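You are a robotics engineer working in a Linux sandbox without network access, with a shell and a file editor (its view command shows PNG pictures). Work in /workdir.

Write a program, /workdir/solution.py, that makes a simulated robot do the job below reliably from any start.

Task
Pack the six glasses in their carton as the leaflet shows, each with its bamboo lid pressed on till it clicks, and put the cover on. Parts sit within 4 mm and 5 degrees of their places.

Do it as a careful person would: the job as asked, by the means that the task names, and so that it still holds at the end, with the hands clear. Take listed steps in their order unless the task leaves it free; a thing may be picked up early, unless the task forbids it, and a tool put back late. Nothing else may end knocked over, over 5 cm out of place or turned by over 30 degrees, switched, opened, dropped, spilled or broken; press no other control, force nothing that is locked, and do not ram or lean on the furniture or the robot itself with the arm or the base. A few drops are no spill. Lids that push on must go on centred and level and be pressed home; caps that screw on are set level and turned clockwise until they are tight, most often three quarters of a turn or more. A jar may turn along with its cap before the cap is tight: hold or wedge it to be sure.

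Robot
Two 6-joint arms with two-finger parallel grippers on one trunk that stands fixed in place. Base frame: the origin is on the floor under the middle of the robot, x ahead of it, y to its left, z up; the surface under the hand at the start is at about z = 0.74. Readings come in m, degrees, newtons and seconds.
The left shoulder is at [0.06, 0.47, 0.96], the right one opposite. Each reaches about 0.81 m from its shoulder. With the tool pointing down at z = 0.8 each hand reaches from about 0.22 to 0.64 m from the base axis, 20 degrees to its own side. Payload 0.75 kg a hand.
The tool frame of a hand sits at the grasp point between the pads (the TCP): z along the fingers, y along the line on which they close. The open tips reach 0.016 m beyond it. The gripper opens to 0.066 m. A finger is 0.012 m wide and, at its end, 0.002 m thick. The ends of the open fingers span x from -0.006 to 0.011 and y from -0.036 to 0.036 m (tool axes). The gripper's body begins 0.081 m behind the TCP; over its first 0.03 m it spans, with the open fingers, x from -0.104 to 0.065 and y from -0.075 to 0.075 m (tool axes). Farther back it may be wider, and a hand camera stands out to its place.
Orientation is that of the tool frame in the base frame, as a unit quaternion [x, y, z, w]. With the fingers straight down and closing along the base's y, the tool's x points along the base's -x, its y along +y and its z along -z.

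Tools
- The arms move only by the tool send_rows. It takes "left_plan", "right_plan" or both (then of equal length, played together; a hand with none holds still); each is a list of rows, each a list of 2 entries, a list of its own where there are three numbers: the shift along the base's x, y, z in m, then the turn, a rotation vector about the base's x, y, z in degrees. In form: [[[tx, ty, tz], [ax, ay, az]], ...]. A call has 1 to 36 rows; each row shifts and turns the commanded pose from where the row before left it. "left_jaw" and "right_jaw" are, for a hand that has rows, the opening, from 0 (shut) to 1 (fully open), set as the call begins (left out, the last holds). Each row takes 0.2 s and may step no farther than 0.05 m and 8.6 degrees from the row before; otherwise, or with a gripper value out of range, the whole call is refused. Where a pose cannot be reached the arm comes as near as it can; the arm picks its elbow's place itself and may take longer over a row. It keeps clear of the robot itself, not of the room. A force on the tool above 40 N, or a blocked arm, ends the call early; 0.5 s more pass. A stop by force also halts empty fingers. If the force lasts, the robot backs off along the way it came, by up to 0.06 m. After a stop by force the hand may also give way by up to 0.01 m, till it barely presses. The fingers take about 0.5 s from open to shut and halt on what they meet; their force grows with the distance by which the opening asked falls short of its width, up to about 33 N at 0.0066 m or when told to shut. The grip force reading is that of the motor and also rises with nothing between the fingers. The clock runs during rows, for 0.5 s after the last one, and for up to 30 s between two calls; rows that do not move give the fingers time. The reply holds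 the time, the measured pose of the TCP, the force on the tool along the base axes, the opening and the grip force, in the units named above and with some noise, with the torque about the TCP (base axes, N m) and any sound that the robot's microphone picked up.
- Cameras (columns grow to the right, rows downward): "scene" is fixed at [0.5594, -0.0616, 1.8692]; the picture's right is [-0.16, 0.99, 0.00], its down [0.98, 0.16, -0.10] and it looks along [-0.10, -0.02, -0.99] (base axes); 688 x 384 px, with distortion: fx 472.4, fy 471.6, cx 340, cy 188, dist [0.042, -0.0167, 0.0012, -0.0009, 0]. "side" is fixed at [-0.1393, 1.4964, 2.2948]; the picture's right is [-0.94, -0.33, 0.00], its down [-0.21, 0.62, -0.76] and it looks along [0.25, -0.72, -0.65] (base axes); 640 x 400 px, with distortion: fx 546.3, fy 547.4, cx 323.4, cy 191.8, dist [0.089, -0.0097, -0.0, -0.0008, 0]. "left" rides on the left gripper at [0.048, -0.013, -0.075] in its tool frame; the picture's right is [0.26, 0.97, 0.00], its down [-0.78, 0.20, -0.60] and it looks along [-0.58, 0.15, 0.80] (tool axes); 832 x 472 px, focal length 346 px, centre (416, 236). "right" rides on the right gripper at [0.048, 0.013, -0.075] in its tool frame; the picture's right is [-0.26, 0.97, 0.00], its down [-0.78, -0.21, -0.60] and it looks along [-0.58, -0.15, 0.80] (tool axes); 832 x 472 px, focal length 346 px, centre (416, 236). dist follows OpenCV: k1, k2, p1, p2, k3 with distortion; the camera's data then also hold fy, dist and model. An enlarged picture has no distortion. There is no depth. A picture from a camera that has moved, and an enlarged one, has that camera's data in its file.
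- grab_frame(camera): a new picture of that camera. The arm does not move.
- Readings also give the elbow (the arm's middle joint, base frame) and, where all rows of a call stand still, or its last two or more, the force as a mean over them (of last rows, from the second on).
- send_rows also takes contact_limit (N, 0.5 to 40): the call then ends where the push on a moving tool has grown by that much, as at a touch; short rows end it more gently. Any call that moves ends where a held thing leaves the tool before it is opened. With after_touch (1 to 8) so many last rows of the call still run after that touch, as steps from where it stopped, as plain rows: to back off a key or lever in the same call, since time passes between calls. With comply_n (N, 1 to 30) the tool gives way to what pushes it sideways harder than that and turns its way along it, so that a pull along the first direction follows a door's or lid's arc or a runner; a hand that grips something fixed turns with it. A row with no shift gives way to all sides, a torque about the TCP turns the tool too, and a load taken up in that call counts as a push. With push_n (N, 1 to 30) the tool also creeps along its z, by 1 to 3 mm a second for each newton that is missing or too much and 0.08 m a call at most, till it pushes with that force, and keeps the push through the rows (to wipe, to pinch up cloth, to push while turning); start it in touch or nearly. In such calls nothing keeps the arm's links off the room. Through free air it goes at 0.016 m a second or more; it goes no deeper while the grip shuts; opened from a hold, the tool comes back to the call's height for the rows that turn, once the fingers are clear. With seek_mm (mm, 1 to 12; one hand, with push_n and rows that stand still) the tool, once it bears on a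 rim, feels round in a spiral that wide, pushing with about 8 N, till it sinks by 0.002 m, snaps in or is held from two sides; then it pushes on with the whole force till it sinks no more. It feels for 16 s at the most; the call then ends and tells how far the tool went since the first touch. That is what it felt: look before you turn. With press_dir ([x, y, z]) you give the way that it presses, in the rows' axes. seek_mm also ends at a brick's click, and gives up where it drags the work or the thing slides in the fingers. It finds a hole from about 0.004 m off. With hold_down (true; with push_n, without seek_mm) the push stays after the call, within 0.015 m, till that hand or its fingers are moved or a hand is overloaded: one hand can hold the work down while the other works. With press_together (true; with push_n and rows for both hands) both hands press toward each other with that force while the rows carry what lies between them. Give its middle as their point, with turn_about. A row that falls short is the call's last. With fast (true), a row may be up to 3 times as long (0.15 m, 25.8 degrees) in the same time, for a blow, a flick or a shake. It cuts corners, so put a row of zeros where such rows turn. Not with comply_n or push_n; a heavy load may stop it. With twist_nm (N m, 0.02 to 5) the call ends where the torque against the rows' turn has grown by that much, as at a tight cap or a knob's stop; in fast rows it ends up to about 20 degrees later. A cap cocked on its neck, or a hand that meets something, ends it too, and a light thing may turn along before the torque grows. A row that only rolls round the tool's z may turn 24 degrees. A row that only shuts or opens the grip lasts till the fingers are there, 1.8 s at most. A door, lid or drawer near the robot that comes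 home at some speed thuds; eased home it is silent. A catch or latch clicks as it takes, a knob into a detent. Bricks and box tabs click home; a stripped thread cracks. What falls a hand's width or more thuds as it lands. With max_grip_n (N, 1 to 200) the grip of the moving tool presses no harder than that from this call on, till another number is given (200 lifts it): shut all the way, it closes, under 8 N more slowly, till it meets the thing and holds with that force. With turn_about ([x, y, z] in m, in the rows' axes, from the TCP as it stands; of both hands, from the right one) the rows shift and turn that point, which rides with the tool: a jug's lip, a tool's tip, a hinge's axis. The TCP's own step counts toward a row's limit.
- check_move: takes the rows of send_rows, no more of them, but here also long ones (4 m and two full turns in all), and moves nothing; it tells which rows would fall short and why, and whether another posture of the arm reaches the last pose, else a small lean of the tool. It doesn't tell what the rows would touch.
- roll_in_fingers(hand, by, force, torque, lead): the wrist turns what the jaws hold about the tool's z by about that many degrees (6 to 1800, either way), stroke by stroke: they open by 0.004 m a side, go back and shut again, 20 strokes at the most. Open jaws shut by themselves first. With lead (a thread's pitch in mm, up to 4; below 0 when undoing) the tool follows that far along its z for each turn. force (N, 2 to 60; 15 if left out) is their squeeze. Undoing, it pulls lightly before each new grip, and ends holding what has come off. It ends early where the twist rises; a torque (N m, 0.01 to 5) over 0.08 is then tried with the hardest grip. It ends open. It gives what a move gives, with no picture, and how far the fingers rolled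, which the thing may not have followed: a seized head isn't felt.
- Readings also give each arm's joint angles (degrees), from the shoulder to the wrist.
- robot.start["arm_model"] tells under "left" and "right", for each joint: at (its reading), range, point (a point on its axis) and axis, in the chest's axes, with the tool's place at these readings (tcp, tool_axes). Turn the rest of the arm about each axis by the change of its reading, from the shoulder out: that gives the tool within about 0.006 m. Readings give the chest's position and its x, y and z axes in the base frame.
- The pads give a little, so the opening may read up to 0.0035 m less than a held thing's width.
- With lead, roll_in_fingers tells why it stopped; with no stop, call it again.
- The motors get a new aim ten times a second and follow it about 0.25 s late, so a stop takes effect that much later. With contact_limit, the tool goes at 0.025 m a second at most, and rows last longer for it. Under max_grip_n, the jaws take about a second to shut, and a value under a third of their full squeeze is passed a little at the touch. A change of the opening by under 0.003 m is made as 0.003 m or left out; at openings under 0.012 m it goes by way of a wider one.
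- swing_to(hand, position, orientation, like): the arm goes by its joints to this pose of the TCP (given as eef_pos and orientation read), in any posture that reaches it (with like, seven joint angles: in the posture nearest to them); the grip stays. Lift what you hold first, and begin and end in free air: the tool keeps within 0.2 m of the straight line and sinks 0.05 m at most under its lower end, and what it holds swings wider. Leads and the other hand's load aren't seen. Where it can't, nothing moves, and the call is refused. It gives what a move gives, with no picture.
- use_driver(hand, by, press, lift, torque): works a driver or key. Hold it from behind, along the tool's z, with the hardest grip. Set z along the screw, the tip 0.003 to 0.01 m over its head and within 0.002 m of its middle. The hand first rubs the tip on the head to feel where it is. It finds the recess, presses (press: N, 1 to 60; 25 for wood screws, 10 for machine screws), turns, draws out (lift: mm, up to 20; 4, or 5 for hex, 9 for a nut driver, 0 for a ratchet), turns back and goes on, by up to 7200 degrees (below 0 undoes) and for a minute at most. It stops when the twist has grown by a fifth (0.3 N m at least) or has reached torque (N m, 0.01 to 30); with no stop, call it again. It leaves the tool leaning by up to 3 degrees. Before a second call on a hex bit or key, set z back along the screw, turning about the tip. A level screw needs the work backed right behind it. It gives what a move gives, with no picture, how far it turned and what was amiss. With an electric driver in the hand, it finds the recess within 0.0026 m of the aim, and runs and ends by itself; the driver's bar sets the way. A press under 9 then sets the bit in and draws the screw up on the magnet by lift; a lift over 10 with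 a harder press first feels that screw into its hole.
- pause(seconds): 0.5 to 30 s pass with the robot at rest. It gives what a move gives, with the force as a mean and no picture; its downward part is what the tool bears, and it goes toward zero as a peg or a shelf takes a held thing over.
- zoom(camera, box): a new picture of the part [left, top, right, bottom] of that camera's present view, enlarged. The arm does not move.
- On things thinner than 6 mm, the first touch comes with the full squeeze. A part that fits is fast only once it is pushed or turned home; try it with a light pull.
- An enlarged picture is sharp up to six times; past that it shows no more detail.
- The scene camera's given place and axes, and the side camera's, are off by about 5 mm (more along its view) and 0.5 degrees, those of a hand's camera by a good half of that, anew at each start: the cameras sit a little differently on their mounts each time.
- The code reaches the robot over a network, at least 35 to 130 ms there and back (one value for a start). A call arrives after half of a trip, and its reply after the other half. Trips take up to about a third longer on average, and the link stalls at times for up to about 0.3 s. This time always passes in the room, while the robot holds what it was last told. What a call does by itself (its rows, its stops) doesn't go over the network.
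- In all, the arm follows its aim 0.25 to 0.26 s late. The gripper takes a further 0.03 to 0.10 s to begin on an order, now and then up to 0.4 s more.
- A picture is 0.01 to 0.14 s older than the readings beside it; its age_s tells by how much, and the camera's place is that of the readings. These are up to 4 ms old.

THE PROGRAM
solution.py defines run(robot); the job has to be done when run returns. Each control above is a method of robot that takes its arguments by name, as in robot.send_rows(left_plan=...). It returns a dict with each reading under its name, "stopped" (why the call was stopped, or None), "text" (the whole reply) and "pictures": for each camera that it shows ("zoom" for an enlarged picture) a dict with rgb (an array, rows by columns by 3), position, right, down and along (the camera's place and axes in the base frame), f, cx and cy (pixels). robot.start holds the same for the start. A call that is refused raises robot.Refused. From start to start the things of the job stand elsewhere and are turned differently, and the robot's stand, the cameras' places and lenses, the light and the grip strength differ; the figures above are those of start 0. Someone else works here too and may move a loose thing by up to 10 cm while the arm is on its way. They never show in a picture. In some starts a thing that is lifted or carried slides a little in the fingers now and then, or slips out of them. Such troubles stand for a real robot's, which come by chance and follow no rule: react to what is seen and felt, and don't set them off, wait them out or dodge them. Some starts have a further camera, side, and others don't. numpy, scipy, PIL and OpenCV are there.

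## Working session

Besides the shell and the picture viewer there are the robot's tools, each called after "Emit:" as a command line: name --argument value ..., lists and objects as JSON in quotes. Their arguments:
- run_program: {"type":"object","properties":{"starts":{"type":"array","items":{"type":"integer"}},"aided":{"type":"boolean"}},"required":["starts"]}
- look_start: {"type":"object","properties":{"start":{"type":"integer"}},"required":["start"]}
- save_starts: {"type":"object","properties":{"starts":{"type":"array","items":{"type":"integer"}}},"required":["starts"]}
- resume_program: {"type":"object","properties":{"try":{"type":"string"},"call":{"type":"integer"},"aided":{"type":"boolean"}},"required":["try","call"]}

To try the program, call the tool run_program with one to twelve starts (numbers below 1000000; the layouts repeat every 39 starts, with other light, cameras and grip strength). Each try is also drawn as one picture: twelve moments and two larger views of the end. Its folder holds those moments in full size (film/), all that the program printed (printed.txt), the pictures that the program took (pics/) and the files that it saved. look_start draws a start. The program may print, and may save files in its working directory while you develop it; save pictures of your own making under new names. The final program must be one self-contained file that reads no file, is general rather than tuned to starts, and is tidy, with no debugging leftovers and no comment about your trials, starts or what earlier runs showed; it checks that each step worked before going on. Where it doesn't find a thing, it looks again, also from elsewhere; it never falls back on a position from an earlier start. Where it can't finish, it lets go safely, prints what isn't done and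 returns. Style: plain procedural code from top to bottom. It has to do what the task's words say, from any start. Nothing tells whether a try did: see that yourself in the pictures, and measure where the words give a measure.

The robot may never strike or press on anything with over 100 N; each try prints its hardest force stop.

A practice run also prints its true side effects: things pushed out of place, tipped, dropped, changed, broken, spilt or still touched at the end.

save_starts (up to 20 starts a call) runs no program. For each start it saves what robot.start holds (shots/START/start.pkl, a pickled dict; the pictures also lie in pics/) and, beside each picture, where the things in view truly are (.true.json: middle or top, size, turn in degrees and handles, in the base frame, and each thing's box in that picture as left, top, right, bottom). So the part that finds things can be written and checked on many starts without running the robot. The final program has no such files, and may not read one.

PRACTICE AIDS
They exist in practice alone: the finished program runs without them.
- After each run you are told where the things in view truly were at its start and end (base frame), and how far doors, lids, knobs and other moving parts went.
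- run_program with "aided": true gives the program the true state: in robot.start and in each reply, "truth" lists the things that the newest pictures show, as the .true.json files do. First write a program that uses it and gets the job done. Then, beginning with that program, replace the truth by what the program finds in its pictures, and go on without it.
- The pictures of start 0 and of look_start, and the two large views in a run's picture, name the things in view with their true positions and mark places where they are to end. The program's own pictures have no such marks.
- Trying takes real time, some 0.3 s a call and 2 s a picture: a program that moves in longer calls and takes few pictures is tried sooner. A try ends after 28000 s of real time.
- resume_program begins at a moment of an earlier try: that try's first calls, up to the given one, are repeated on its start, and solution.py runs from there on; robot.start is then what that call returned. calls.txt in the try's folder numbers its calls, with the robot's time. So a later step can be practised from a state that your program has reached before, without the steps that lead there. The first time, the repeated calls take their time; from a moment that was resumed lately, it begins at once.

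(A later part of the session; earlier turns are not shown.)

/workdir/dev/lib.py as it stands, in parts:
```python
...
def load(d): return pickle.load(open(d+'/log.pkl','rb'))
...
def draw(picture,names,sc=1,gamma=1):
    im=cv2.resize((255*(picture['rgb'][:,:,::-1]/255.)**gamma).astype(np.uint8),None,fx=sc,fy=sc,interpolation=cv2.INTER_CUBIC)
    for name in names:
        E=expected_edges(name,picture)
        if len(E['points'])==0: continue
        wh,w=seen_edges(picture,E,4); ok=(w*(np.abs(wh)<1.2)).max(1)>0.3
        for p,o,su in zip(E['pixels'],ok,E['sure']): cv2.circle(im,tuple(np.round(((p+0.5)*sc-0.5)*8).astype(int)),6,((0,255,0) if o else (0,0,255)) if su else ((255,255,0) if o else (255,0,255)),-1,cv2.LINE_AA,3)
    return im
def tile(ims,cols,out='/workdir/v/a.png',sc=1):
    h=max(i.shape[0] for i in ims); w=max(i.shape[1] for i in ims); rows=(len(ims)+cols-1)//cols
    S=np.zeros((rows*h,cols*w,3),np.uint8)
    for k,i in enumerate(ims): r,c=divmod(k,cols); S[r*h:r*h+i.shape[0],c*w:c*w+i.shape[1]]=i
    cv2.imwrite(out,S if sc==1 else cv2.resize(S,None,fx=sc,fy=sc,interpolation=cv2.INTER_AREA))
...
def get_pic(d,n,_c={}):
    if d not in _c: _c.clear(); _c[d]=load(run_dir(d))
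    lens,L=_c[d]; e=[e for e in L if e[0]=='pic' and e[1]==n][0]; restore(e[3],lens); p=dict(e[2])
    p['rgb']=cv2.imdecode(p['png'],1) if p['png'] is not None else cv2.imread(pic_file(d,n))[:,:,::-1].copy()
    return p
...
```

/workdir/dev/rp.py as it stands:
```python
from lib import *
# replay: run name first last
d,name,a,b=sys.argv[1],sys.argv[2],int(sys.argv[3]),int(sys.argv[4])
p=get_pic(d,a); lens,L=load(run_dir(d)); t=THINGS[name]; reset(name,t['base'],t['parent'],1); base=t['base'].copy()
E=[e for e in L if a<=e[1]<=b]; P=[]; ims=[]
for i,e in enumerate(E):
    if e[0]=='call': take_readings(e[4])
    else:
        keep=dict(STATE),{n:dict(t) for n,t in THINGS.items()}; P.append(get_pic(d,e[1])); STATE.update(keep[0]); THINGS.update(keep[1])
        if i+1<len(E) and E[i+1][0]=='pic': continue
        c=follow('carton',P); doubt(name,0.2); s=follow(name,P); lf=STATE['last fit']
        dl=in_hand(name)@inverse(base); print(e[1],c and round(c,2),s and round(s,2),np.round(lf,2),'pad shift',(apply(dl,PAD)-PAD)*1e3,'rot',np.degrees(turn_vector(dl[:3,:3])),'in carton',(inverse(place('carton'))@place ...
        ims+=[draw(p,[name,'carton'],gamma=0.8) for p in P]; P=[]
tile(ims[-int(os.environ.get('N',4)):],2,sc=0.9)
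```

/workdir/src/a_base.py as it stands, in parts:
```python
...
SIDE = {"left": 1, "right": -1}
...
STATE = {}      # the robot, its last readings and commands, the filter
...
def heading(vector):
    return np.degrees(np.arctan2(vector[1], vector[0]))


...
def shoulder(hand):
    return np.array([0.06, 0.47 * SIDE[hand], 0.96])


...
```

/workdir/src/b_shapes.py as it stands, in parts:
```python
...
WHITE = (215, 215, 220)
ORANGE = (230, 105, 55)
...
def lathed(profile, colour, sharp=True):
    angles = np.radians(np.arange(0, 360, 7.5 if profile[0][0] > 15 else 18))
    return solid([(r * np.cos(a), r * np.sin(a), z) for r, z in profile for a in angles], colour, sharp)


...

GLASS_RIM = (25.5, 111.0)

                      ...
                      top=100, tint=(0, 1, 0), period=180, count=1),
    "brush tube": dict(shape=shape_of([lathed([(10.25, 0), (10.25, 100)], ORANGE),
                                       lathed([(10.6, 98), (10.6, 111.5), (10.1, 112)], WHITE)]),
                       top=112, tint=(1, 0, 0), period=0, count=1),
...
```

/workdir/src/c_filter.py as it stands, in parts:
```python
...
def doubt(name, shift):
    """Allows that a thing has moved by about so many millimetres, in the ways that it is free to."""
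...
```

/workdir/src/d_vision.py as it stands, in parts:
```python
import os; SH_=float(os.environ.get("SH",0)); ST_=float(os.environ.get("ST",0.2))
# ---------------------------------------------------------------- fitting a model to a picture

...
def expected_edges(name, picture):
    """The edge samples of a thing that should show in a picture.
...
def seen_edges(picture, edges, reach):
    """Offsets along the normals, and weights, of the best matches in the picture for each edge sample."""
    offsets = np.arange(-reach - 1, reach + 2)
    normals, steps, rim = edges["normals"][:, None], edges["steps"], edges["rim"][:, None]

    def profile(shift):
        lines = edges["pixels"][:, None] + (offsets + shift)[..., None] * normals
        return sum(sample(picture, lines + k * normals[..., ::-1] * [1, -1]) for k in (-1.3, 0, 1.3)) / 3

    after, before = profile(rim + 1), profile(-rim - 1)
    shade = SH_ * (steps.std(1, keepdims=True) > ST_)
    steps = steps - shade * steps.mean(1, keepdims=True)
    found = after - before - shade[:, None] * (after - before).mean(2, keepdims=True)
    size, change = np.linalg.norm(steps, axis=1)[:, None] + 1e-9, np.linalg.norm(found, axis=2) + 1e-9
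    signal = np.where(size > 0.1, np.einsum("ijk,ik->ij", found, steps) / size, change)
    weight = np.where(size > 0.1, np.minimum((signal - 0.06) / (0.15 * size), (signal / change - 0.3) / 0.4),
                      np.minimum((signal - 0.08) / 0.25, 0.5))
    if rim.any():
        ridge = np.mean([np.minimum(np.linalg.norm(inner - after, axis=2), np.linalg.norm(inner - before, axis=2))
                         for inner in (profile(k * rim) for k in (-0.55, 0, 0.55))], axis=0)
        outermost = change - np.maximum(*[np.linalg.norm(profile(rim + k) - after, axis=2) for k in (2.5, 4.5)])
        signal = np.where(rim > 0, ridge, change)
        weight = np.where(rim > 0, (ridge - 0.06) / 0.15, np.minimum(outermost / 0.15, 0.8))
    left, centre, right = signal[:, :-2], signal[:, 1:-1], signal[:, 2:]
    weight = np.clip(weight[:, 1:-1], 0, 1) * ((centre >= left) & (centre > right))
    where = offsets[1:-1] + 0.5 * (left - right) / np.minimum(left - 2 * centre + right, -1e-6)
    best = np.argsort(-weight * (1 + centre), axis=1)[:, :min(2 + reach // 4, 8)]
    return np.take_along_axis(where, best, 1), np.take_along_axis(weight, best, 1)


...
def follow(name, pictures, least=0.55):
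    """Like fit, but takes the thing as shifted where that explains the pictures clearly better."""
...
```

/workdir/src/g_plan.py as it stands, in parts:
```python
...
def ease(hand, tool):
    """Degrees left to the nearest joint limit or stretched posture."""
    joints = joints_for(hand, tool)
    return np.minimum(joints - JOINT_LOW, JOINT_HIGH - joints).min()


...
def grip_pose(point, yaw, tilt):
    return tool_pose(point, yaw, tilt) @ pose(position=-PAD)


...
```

```bash
cd /workdir/dev; for a in "018_start7 191 218" "018_start28 216 240" "018_start0 195 214"; do set -- $a; SH=0.65 python3 rp.py $1 "straw box" $2 $3; echo; done; sed -n '/===== tube/,/===== glass0/p' ../runs/018_start0/trace.txt | cut -c1-150;  sed -n '/===== tube/,/===== glass0/p' ../runs/018_start28/trace.txt | cut -c1-150; sed -n '/===== tube/,/===== glass0/p' ../runs/018_start7/trace.txt | cut -c1-150
```

```text
191 None None [ 75.   110.     0.66   0.59   5.02  15.32] pad shift [0. 0. 0.] rot [0. 0. 0.] in carton [-154.899  451.372   37.738]

216 None None [ 70.   104.     0.68   0.6    0.59  15.91] pad shift [0. 0. 0.] rot [0. 0. 0.] in carton [-164.564  438.487   36.505]

195 None None [ 67.   100.     0.79   0.68   2.98  15.69] pad shift [0. 0. 0.] rot [0. 0. 0.] in carton [-157.489  496.373   35.421]

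 220   327 ===== tube
 220   327 plan brush tube right tilt 0 score 1.84 yaw -15 to -180
 223   333    shifted brush tube 4 0.83 > 0.56 [ 53. 102.  46.  66.]
 223   333  look right brush tube:0.83
 226   336  look right brush tube:0.72
 228   340  at grip [-0.5  0.3  0.2]
 230   342  width 20.1 9.4
 232   344    shifted brush tube 4 0.75 > 0.63 [ 43.  78.  85. 121.]
 232   344  look right brush tube:0.75
 236   355  look left right carton:0.94 brush tube:0.80
 236   355   off 0.3 height 97.7 lean 1.1 Fz -1.0 slip [-0.05 -0.13  1.31] [-0.25  1.21 -0.02]
 240   359  look left right carton:0.93 brush tube:0.73
 240   359   off 0.7 height 78.1 lean 0.2 Fz -0.8 slip [ 0.09 -0.06  0.88] [-0.36  1.07 -0.13]
 243   361  look left right carton:0.93 brush tube:0.55
 243   361   off 0.5 height 69.5 lean 0.2 Fz -0.1 slip [ 0.09 -0.06  0.89] [-0.36  1.07 -0.13]
 249   374   push 1.5 [1.98 0.37] -0.4
 251   374  look left right carton:0.93 brush tube:0.73
 251   374   off 2.1 height 0.5 lean 0.6 Fz -0.4 slip [0.19 0.08 0.62] [-0.55  0.93 -0.12]
 257   380  look left right carton:0.94 brush tube:0.65
 257   380 placed brush tube off 2.7 height 0.7 lean 1.1
 257   380 ===== glass0
 246   380 ===== tube
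 246   380 plan brush tube right tilt 0 score 1.84 yaw -0 to -181
 250   390  look right brush tube:0.62
 254   395  look right brush tube:0.70
 256   399  at grip [ 0.7 -0.5  1.4]
 258   401  width 20.2 8.3
 260   404  look right brush tube:0.77
 264   414  look left right carton:0.95 brush tube:0.54
 264   414   off 1.3 height 97.2 lean 0.4 Fz -0.3 slip [ 0.75  0.06 -1.18] [-0.19 -1.23  0.  ]
 271   422  look left right carton:0.96 brush tube:0.54
 271   422   off 0.8 height 78.6 lean 0.1 Fz -0.7 slip [ 0.75  0.06 -1.18] [-0.18 -1.23  0.  ]
 274   424  look left right carton:0.94 brush tube:0.54
 274   424   off 0.3 height 69.9 lean 0.2 Fz -0.7 slip [ 0.75  0.06 -1.17] [-0.18 -1.23  0.  ]
 280   438   push 1.5 [0.31 0.58] 0.7
 282   438  look left right carton:0.96 brush tube:0.54
 282   438   off 0.3 height 0.4 lean 0.3 Fz 0.7 slip [ 0.75  0.06 -1.17] [-0.18 -1.23  0.  ]
 288   444  look left right carton:0.98 brush tube:0.66
 288   444 placed brush tube off 1.6 height 2.3 lean 0.5
 288   444 ===== glass0
 224   349 ===== tube
 224   349 plan brush tube right tilt 0 score 1.85 yaw 15 to -180
 227   358  look right brush tube:0.72
 229   360  look right brush tube:0.80
 231   363  at grip [-0.9 -0.6 -1.1]
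 233   365  width 20.1 8.8
 235   368  look right brush tube:0.81
 239   378  look left right carton:0.89 brush tube:0.58
 239   378   off 5.1 height 96.4 lean 0.7 Fz -1.1 slip [1.25 0.06 1.76] [ 0.39 -0.35 -0.  ]
 242   380  look left right carton:0.90 brush tube:0.58
 242   380   off 0.6 height 76.7 lean 0.1 Fz -0.2 slip [1.15 0.05 1.86] [ 0.49 -0.47 -0.  ]
 245   382  look left right carton:0.88 brush tube:0.57
 245   382   off 1.1 height 67.9 lean 0.0 Fz 0.1 slip [1.1  0.05 1.89] [ 0.53 -0.6  -0.01]
 251   395   push 1.5 [0.64 0.63] 1.5
 253   395  look left right carton:0.88 brush tube:0.63
 253   395   off 0.7 height 0.6 lean 0.4 Fz 1.5 slip [1.1  0.04 1.81] [ 0.7  -0.63 -0.02]
 259   401  look left right carton:0.88 brush tube:0.84
 259   401 placed brush tube off 2.3 height 2.9 lean 1.4
 259   401 ===== glass0Traceback (most recent call last):
  File "/workdir/dev/rp.py", line 9, in <module>
    keep=dict(STATE),{n:dict(t) for n,t in THINGS.items()}; P.append(get_pic(d,e[1])); STATE.update(keep[0]); THINGS.update(keep[1])
                                                                     ~~~~~~~^^^^^^^^
  File "/workdir/dev/lib.py", line 32, in get_pic
    lens,L=_c[d]; e=[e for e in L if e[0]=='pic' and e[1]==n][0]; restore(e[3],lens); p=dict(e[2])
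                    ~~~~~~~~~~~~~~~~~~~~~~~~~~~~~~~~~~~~~~~~~^^^
IndexError: list index out of range
Traceback (most recent call last):
  File "/workdir/dev/rp.py", line 9, in <module>
    keep=dict(STATE),{n:dict(t) for n,t in THINGS.items()}; P.append(get_pic(d,e[1])); STATE.update(keep[0]); THINGS.update(keep[1])
                                                                     ~~~~~~~^^^^^^^^
  File "/workdir/dev/lib.py", line 32, in get_pic
    lens,L=_c[d]; e=[e for e in L if e[0]=='pic' and e[1]==n][0]; restore(e[3],lens); p=dict(e[2])
                    ~~~~~~~~~~~~~~~~~~~~~~~~~~~~~~~~~~~~~~~~~^^^
IndexError: list index out of range
Traceback (most recent call last):
  File "/workdir/dev/rp.py", line 9, in <module>
    keep=dict(STATE),{n:dict(t) for n,t in THINGS.items()}; P.append(get_pic(d,e[1])); STATE.update(keep[0]); THINGS.update(keep[1])
                                                                     ~~~~~~~^^^^^^^^
  File "/workdir/dev/lib.py", line 32, in get_pic
    lens,L=_c[d]; e=[e for e in L if e[0]=='pic' and e[1]==n][0]; restore(e[3],lens); p=dict(e[2])
                    ~~~~~~~~~~~~~~~~~~~~~~~~~~~~~~~~~~~~~~~~~^^^
IndexError: list index out of range
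```

```bash
cd /workdir/dev; sed -i "s/E=\[e for e in L if a<=e\[1\]<=b\]/E=[e for e in L if a<=e[1]<=b and e[0]!='move']/" rp.py; for a in "018_start7 191 218" "018_start28 216 240" "018_start0 195 214"; do set -- $a; SH=0.65 python3 rp.py $1 "straw box" $2 $3; echo; done; cat > e1.py <<'E'
from lib import *
ims=[]
name=sys.argv[1]; SCL=float(os.environ.get('Z',2))
for a in sys.argv[2:]:
    d,n=a.split(':'); n=int(n)
    try: p=get_pic(d,n)
    except IndexError: print(d,n); continue
    doubt(name,2); follow('carton',[p]); s=follow(name,[p]); print(d,n,p['camera'],s,np.round(STATE.get('last fit',0),2))
    E=expected_edges(name,p); c=E['pixels'].mean(0) if len(E['pixels']) else np.array([400,230])
    a=draw(p,[] if os.environ.get('RAW') else [name],sc=SCL,gamma=0.7); x,y=(np.clip(SCL*c-[240,220],0,[a.shape[1]-480,a.shape[0]-440])).astype(int); ims.append(a[y:y+440,x:x+480])
tile(ims,3)
E
SH=0.65 python3 e1.py "brush tube" 018_start28:250 018_start28:260 018_start28:270 018_start28:271 018_start0:242 018_start0:257
```

```text
191 None None [ 75.   110.     0.66   0.59   5.02  15.32] pad shift [0. 0. 0.] rot [0. 0. 0.] in carton [-154.899  451.372   37.738]
   shifted straw box 4 0.90 > 0.00 [  0. 350. 269. 349.]
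195 0.89 0.9 [282.   349.     0.9    0.77  21.2    7.37] pad shift [ 2.728  0.4   -2.432] rot [-1.92   0.14  -0.239] in carton [-21.468  64.54  102.873]
198 0.91 0.75 [264.   317.     0.75   0.64   5.57   7.  ] pad shift [ 2.822  0.4   -2.431] rot [-1.45  -0.059 -0.241] in carton [-15.684  69.288  80.878]
201 0.92 0.87 [277.   334.     0.87   0.76   5.07   6.79] pad shift [ 3.325  0.497 -2.652] rot [-1.452  0.048 -0.191] in carton [-21.497  73.867  82.293]
207 0.89 0.75 [262.   313.     0.76   0.65   3.31   7.02] pad shift [ 3.205  0.465 -2.558] rot [-1.247 -0.095 -0.207] in carton [-14.376  67.673  80.332]
210 0.91 0.89 [275.   327.     0.89   0.76  19.08   0.88] pad shift [ 3.286  0.438 -2.844] rot [-1.046 -0.203 -0.127] in carton [-18.574  68.356  75.767]
   shifted carton 4 0.91 > 0.05 [ 15. 316. 255. 345.]
218 0.91 0.95 [172.   182.     0.95   0.9   10.19   0.9 ] pad shift [ 3.095  0.475 -3.24 ] rot [-0.96   0.031 -0.123] in carton [-16.712  67.092   3.518]

216 None None [ 70.   104.     0.68   0.6    0.59  15.91] pad shift [0. 0. 0.] rot [0. 0. 0.] in carton [-164.564  438.487   36.505]
220 0.94 0.92 [260.   331.     0.92   0.8   27.96   2.05] pad shift [2.676 0.335 0.573] rot [-1.14  -0.136  0.075] in carton [-16.736  66.098  98.924]
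223 0.96 0.91 [269.   323.     0.91   0.79  18.1    0.98] pad shift [2.951 0.366 0.659] rot [-0.66  -0.307  0.091] in carton [-14.955  62.102  80.655]
226 0.95 0.83 [265.   319.     0.83   0.74   1.91   7.51] pad shift [3.155 0.403 0.613] rot [-0.573 -0.351  0.094] in carton [-16.175  67.283  82.784]
229 0.95 0.81 [267.   320.     0.8    0.69   2.99   7.47] pad shift [3.27  0.431 0.545] rot [-0.482 -0.438  0.094] in carton [-16.493  66.776  81.064]
   shifted straw box 4 0.95 > 0.00 [  0. 252. 227. 266.]
232 0.92 0.95 [237.   266.     0.95   0.85   3.51   7.39] pad shift [3.221 0.49  0.476] rot [-0.71  -2.832  0.018] in carton [-12.002  66.739  72.969]
240 0.93 0.97 [159.   170.     0.97   0.92   2.59   1.07] pad shift [2.898 0.474 0.442] rot [-0.62  -2.739  0.062] in carton [-14.698  63.871   3.529]

195 None None [ 67.   100.     0.79   0.68   2.98  15.69] pad shift [0. 0. 0.] rot [0. 0. 0.] in carton [-157.489  496.373   35.421]
198 0.95 0.91 [251.   352.     0.91   0.75  16.02   2.04] pad shift [ 1.049 -0.089 -1.216] rot [ 0.633 -0.053 -0.069] in carton [-13.329  64.876 105.524]
203 0.88 0.8 [271.   351.     0.81   0.71   4.26   7.44] pad shift [ 0.988 -0.053 -1.258] rot [ 0.114  0.043 -0.05 ] in carton [-14.344  61.143  83.224]
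206 0.94 0.88 [217.   286.     0.88   0.76   5.78   7.5 ] pad shift [ 0.792 -0.076 -1.244] rot [ 0.044  0.098 -0.045] in carton [-14.171  62.624  74.662]
214 0.93 0.94 [118.   140.     0.94   0.84   5.3    0.86] pad shift [ 1.045 -0.126 -1.33 ] rot [ 0.132  0.048 -0.012] in carton [-13.37   63.439   3.702]

018_start28 250 right camera 0.7019230769230769 [ 98.   109.     0.72   0.65  19.88  16.11]
018_start28 260 right camera 0.8946163259897366 [125.   136.     0.89   0.83   0.64   7.15]
018_start28 270 left camera None [207.   231.     0.94   0.85  13.19   0.62]
018_start28 271 right camera 0.7606443743933257 [118.   135.     0.76   0.7    0.36  15.28]
018_start0 242 left camera 0.8333333333333334 [42.   42.    0.86  0.86  0.39 11.61]
018_start0 257 right camera 0.7216378979906596 [74.   87.    0.78  0.69  4.62 27.98]
```

View /workdir/v/a.png

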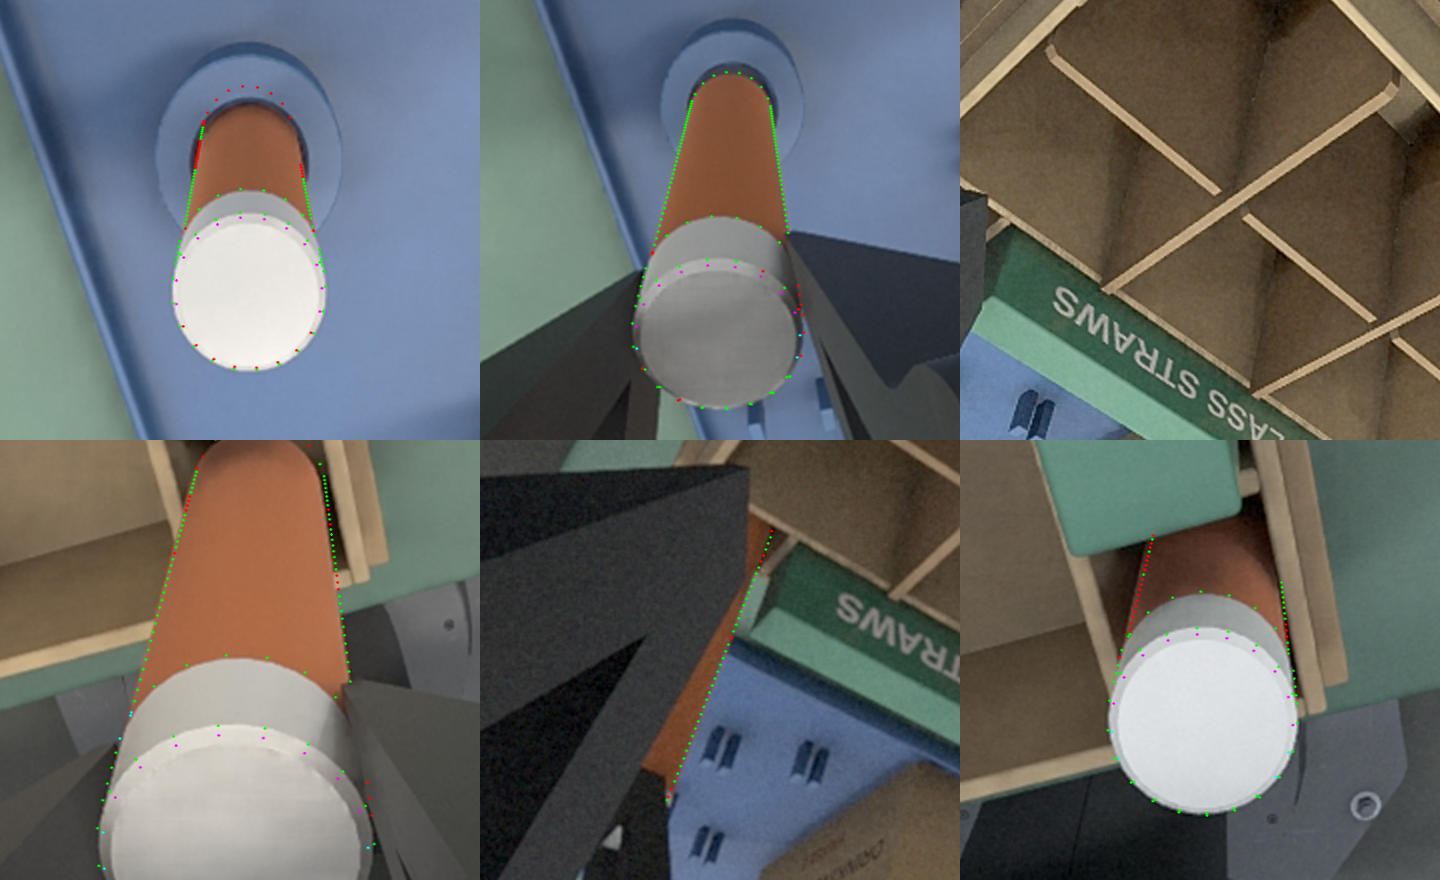

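```bash
cd /workdir && python3 - <<'E'
p='src/b_shapes.py'; s=open(p).read()
s=s.replace("7.5 if profile[0][0] > 15 else 18","7.5 if profile[0][0] > 15 else 10")
s=s.replace('''lathed([(10.25, 0), (10.25, 100)], ORANGE),
                                       lathed([(10.6, 98), (10.6, 111.5), (10.1, 112)], WHITE)''','''lathed([(R1_, 0), (R1_, 100)], ORANGE),
                                       lathed([(R2_, Z_), (R2_, 112-C_), (R2_-C_, 112)], WHITE)''')
s=s.replace("GLASS_RIM = ","import os; R1_,R2_,Z_,C_=eval(os.environ.get('TB','10,10.5,98,1'))\nGLASS_RIM = ")
open(p,'w').write(s)
E
cd dev; t(){ echo "$1 $(SH=0.65 K=tube TB=$1 python3 ra.py 018_start0 018_start7 018_start28 | grep tube | awk '{printf "%s ", $6}')"; }; (t 10,10.5,98,1; t 10,10.3,98,1; t 9.8,10.3,98,1; t 10,10.5,98,0.6 ) & (t 10.25,10.6,98,1; t 10,10.5,99,1; t 9.8,10.5,98,1; t 10,10.7,98,1); wait
```

```text
10.25,10.6,98,1 0.783 0.767 0.777 
10,10.5,98,1 0.782 0.730 0.662 
10,10.5,99,1 0.740 0.711 0.640 
10,10.3,98,1 0.748 0.727 0.641 
9.8,10.5,98,1 0.783 0.710 0.722 
9.8,10.3,98,1 0.695 0.714 0.630 
10,10.7,98,1 0.817 0.760 0.652 
10,10.5,98,0.6 0.751 0.737 0.681 
```

```bash
cd /workdir/dev; t(){ echo "$1 $(SH=0.65 K=tube TB=$1 python3 ra.py 018_start0 018_start7 018_start28 | grep tube | awk '{printf "%s ", $6}')"; }; (t 10.25,10.8,98,1; t 10.5,10.8,98,1; t 10.5,11,98,1; t 10.25,10.8,97,1; t 10.25,11,98,1 ) & (t 10.25,10.8,98,0.6; t 10.5,11,97,1; t 10.75,11,98,1; t 10.4,10.7,98,1;  t 10.25,10.8,98,1.4); wait; grep -h -A12 '"brush' ../shots/7/pics/*scene.true.json | head -30
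```

```text
10.25,10.8,98,1 0.815 0.799 0.735 
10.25,10.8,98,0.6 0.801 0.780 0.784 
10.5,11,97,1 0.794 0.798 0.720 
10.5,10.8,98,1 0.820 0.794 0.802 
10.75,11,98,1 0.796 0.818 0.733 
10.5,11,98,1 0.803 0.792 0.725 
10.4,10.7,98,1 0.811 0.783 0.753 
10.25,10.8,97,1 0.826 0.786 0.766 
10.25,10.8,98,1.4 0.821 0.778 0.798 
10.25,11,98,1 0.789 0.788 0.758 
{"time_s": 0.0, "things": [{"name": "six-cell carton", "centre": [0.411, -0.017, 0.779], "size": [0.201, 0.165, 0.078], "yaw": -103.0, "tilt": 0, "foot_top_z": [0.74, 0.818], "box": [303, 162, 358, 228]}, {"name": "small can glass", "centre": [0.463, 0.389, 0.801], "size": [0.056, 0.056, 0.112], "yaw": 91.0, "tilt": 0, "foot_top_z": [0.745, 0.857], "box": [339, 71, 355, 98]}, {"name": "small can glass", "centre": [0.464, 0.294, 0.801], "size": [0.056, 0.056, 0.112], "yaw": 131.0, "tilt": 0, "foot_top_z": [0.745, 0.857], "box": [338, 97, 355, 123]}, {"name": "small can glass", "centre": [0.466, 0.199, 0.801], "size": [0.056, 0.056, 0.112], "yaw": 171.0, "tilt": 0, "foot_top_z": [0.745, 0.857], "box": [338, 123, 354, 147]}, {"name": "small can glass", "centre": [0.549, 0.39, 0.801], "size": [0.056, 0.056, 0.112], "yaw": -149.0, "tilt": 0, "foot_top_z": [0.745, 0.857], "box": [361, 71, 379, 99]}, {"name": "small can glass", "centre": [0.671, 0.327, 0.796], "size": [0.056, 0.056, 0.112], "yaw": -150.0, "tilt": 0, "foot_top_z": [0.74, 0.852], "box": [393, 90, 414, 116]}, {"name": "small can glass", "centre": [0.552, 0.201, 0.801], "size": [0.056, 0.056, 0.112], "yaw": -69.0, "tilt": 0, "foot_top_z": [0.745, 0.857], "box": [361, 124, 379, 147]}, {"name": "long divider", "centre": [0.387, -0.287, 0.785], "size": [0.184, 0.003, 0.08], "yaw": -90.0, "tilt": 0, "foot_top_z": [0.745, 0.825], "box": [316, 245, 321, 303]}, {"name": "short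 divider", "centre": [0.349, -0.287, 0.785], "size": [0.121, 0.003, 0.08], "yaw": -90.0, "tilt": 0, "foot_top_z": [0.745, 0.825], "box": [305, 253, 310, 293]}, {"name": "short divider", "centre": [0.311, -0.287, 0.785], "size": [0.121, 0.003, 0.08], "yaw": -90.0, "tilt": 0, "foot_top_z": [0.745, 0.825], "box": [293, 253, 299, 293]}, {"name": "straw box", "centre": [0.512, -0.434, 0.795], "size": [0.152, 0.02, 0.1], "yaw": 0.0, "tilt": 0, "foot_top_z": [0.745, 0.845], "box": [331, 312, 379, 329]}, {"name": "brush tube", "centre": [0.352, -0.427, 0.801], "size": [0.021, 0.021, 0.112], "yaw": 90.0, "tilt": 0, "foot_top_z": [0.745, 0.857], "box": [301, 311, 310, 326]}, {"name": "carton cover", "centre": [0.512, -0.283, 0.796], "size": [0.201, 0.165, 0.103], "yaw": -90.0, "tilt": 0, "foot_top_z": [0.745, 0.847], "box": [329, 242, 381, 307]}, {"name": "small bamboo lid", "centre": [0.377, 0.388, 0.753], "size": [0.055, 0.055, 0.017], "yaw": 91.0, "tilt": 0, "foot_top_z": [0.745, 0.762], "box": [317, 85, 331, 98]}, {"name": "small bamboo lid", "centre": [0.378, 0.293, 0.753], "size": [0.055, 0.055, 0.017], "yaw": 146.0, "tilt": 0, "foot_top_z": [0.745, 0.762], "box": [316, 107, 330, 122]}, {"name": "small bamboo lid", "centre": [0.38, 0.198, 0.753], "size": [0.055, 0.055, 0.017], "yaw": -159.0, "tilt": 0, "foot_top_z": [0.745, 0.762], "box": [316, 131, 330, 146]}]}
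```

```bash
cd /workdir && python3 - <<'E'
p='src/b_shapes.py'; s=open(p).read()
s=s.replace('''lathed([(R1_, 0), (R1_, 100)], ORANGE),
                                       lathed([(R2_, Z_), (R2_, 112-C_), (R2_-C_, 112)], WHITE)''','''lathed([(10.5, 0), (10.5, 100)], ORANGE),
                                       lathed([(10.8, 98), (10.8, 110.8), (9.6, 112)], WHITE)''')
s=s.replace("import os; R1_,R2_,Z_,C_=eval(os.environ.get('TB','10,10.5,98,1'))\n","")
open(p,'w').write(s)
p='src/d_vision.py'; s=open(p).read()
s=s.replace('import os; SH_=float(os.environ.get("SH",0)); ST_=float(os.environ.get("ST",0.2))\n','')
s=s.replace("shade = SH_ * (steps.std(1, keepdims=True) > ST_)","shade = 0.65 * (steps.std(1, keepdims=True) > 0.2)      # where the hue changes, brightness counts for less")
open(p,'w').write(s)
E
cd dev; cat c4.py | head -30; cat > c6.py <<'E'
from lib import *
R=[]
for s in range(39):
    st=pickle.load(open(f'/workdir/shots/{s}/start.pkl','rb'))
    import json
    T=json.load(open(glob.glob(f'/workdir/shots/{s}/pics/*scene.true.json')[0]))['things']
    g=[t for t in T if 'glass' in t['name'] and t['foot_top_z'][0]<0.742]
    for t in g:
        d=[np.hypot(*(shoulder(h)[:2]-t['centre'][:2])) for h in SIDE]; h=list(SIDE)[np.argmin(d)]
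        yaw=heading(np.array(t['centre'])-shoulder(h))
        R.append((min(d),s,t['centre'][:2],h,[round(ease(h,grip_pose([*t['centre'][:2],0.833],yaw,k))) for k in (10,20,30,40,50,60,70)]))
for r in sorted(R): print('%.3f'%r[0],*r[1:])
E
python3 c6.py
```

```text
from lib import *
sys.path.insert(0,'/workdir'); os.chdir('/workdir'); import summ
def world(s):
    st=pickle.load(open(f'shots/{s}/start.pkl','rb')); start_filter(types.SimpleNamespace(start=st)); T=summ.truth(s); from_truth(dict(truth=T))
    c=place('cover'); yaw=heading(place('straw box')[:3,0]); F=about_z(yaw)
    add_thing('tray 1','tray',pose(about_z(yaw+90*0),c[:3,3]+F@[-0.07,-0.035,-0.005]),spread(1,1))
    return st,T,F
if __name__=='__main__':
  for d in ('runs/011_start0','runs/011_start7'):
    st,L=load(d); start_filter(types.SimpleNamespace(start=st))
    e=[e for e in L if e[0]=='pic'][0]; p=e[1]; take_readings(e[2]); trace=lambda *a:0
    search(p,(0.2,-0.65),(0.9,0.6))
    for n in ('tray 1','tray 2','leaflet','cover','straw box',*names_of('lid'),*names_of('glass')): print(n,(place(n)[:2,3]*1e3).round(),round(heading(place(n)[:3,0])),end='; ')
    print(packing_place())
0.488 28 [0.319, 0.056] left [37, 22, 6, -11, -70, -70, -70]
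0.628 7 [0.671, 0.327] left [5, 18, 24, 7, -11, -70, -70]
0.647 3 [0.678, 0.277] left [-11, 12, 20, 10, -7, -70, -70]
0.650 4 [0.675, 0.261] left [-11, 11, 20, 10, -7, -70, -70]
0.660 21 [0.695, 0.289] left [-11, 7, 17, 12, -5, -70, -70]
0.662 24 [0.679, 0.236] left [-11, 6, 17, 13, -5, -70, -70]
0.666 17 [0.676, 0.218] left [-11, 3, 16, 13, -4, -70, -70]
0.666 36 [0.66, 0.18] left [-11, 3, 15, 14, -4, -70, -70]
0.669 28 [0.705, 0.293] left [-11, -2, 15, 14, -4, -70, -70]
0.680 2 [0.702, 0.247] left [-11, -11, 11, 16, -2, -70, -70]
0.683 12 [0.693, 0.214] left [-11, -11, 10, 17, -1, -70, -70]
0.692 38 [0.725, 0.28] left [-11, -11, 7, 15, 0, -70, -70]
0.692 9 [0.593, 0.028] left [-11, -11, 7, 15, 1, -70, -70]
0.694 30 [0.722, 0.261] left [-11, -11, 6, 14, 1, -70, -70]
0.694 25 [0.594, -0.026] right [-11, -11, 6, 14, 1, -70, -70]
0.697 20 [0.709, 0.217] left [-11, -11, 4, 14, 1, -70, -70]
0.697 9 [0.709, 0.216] left [-11, -11, 4, 14, 1, -70, -70]
0.703 14 [0.75, 0.336] left [-11, -11, 0, 12, 3, -70, -70]
0.707 13 [0.739, 0.272] left [-11, -11, -11, 11, 4, -70, -70]
0.712 16 [0.736, 0.246] left [-11, -11, -11, 9, 5, -70, -70]
0.719 35 [0.733, 0.218] left [-11, -11, -11, 7, 6, -12, -70]
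0.726 34 [0.758, 0.272] left [-11, -11, -11, 4, 8, -10, -70]
0.728 25 [0.7, 0.123] left [-11, -11, -11, 3, 9, -9, -70]
0.733 29 [0.753, 0.23] left [-11, -11, -11, -1, 9, -8, -70]
0.740 5 [0.734, 0.165] left [-11, -11, -11, -11, 7, -7, -70]
0.741 15 [0.761, 0.231] left [-11, -11, -11, -11, 6, -6, -70]
0.745 19 [0.734, 0.153] left [-11, -11, -11, -11, 5, -5, -70]
0.746 11 [0.782, 0.284] left [-11, -11, -11, -11, 4, -5, -70]
0.751 32 [0.744, 0.159] left [-11, -11, -11, -11, 2, -3, -70]
0.753 0 [0.721, 0.109] left [-11, -11, -11, -11, 1, -3, -70]
```

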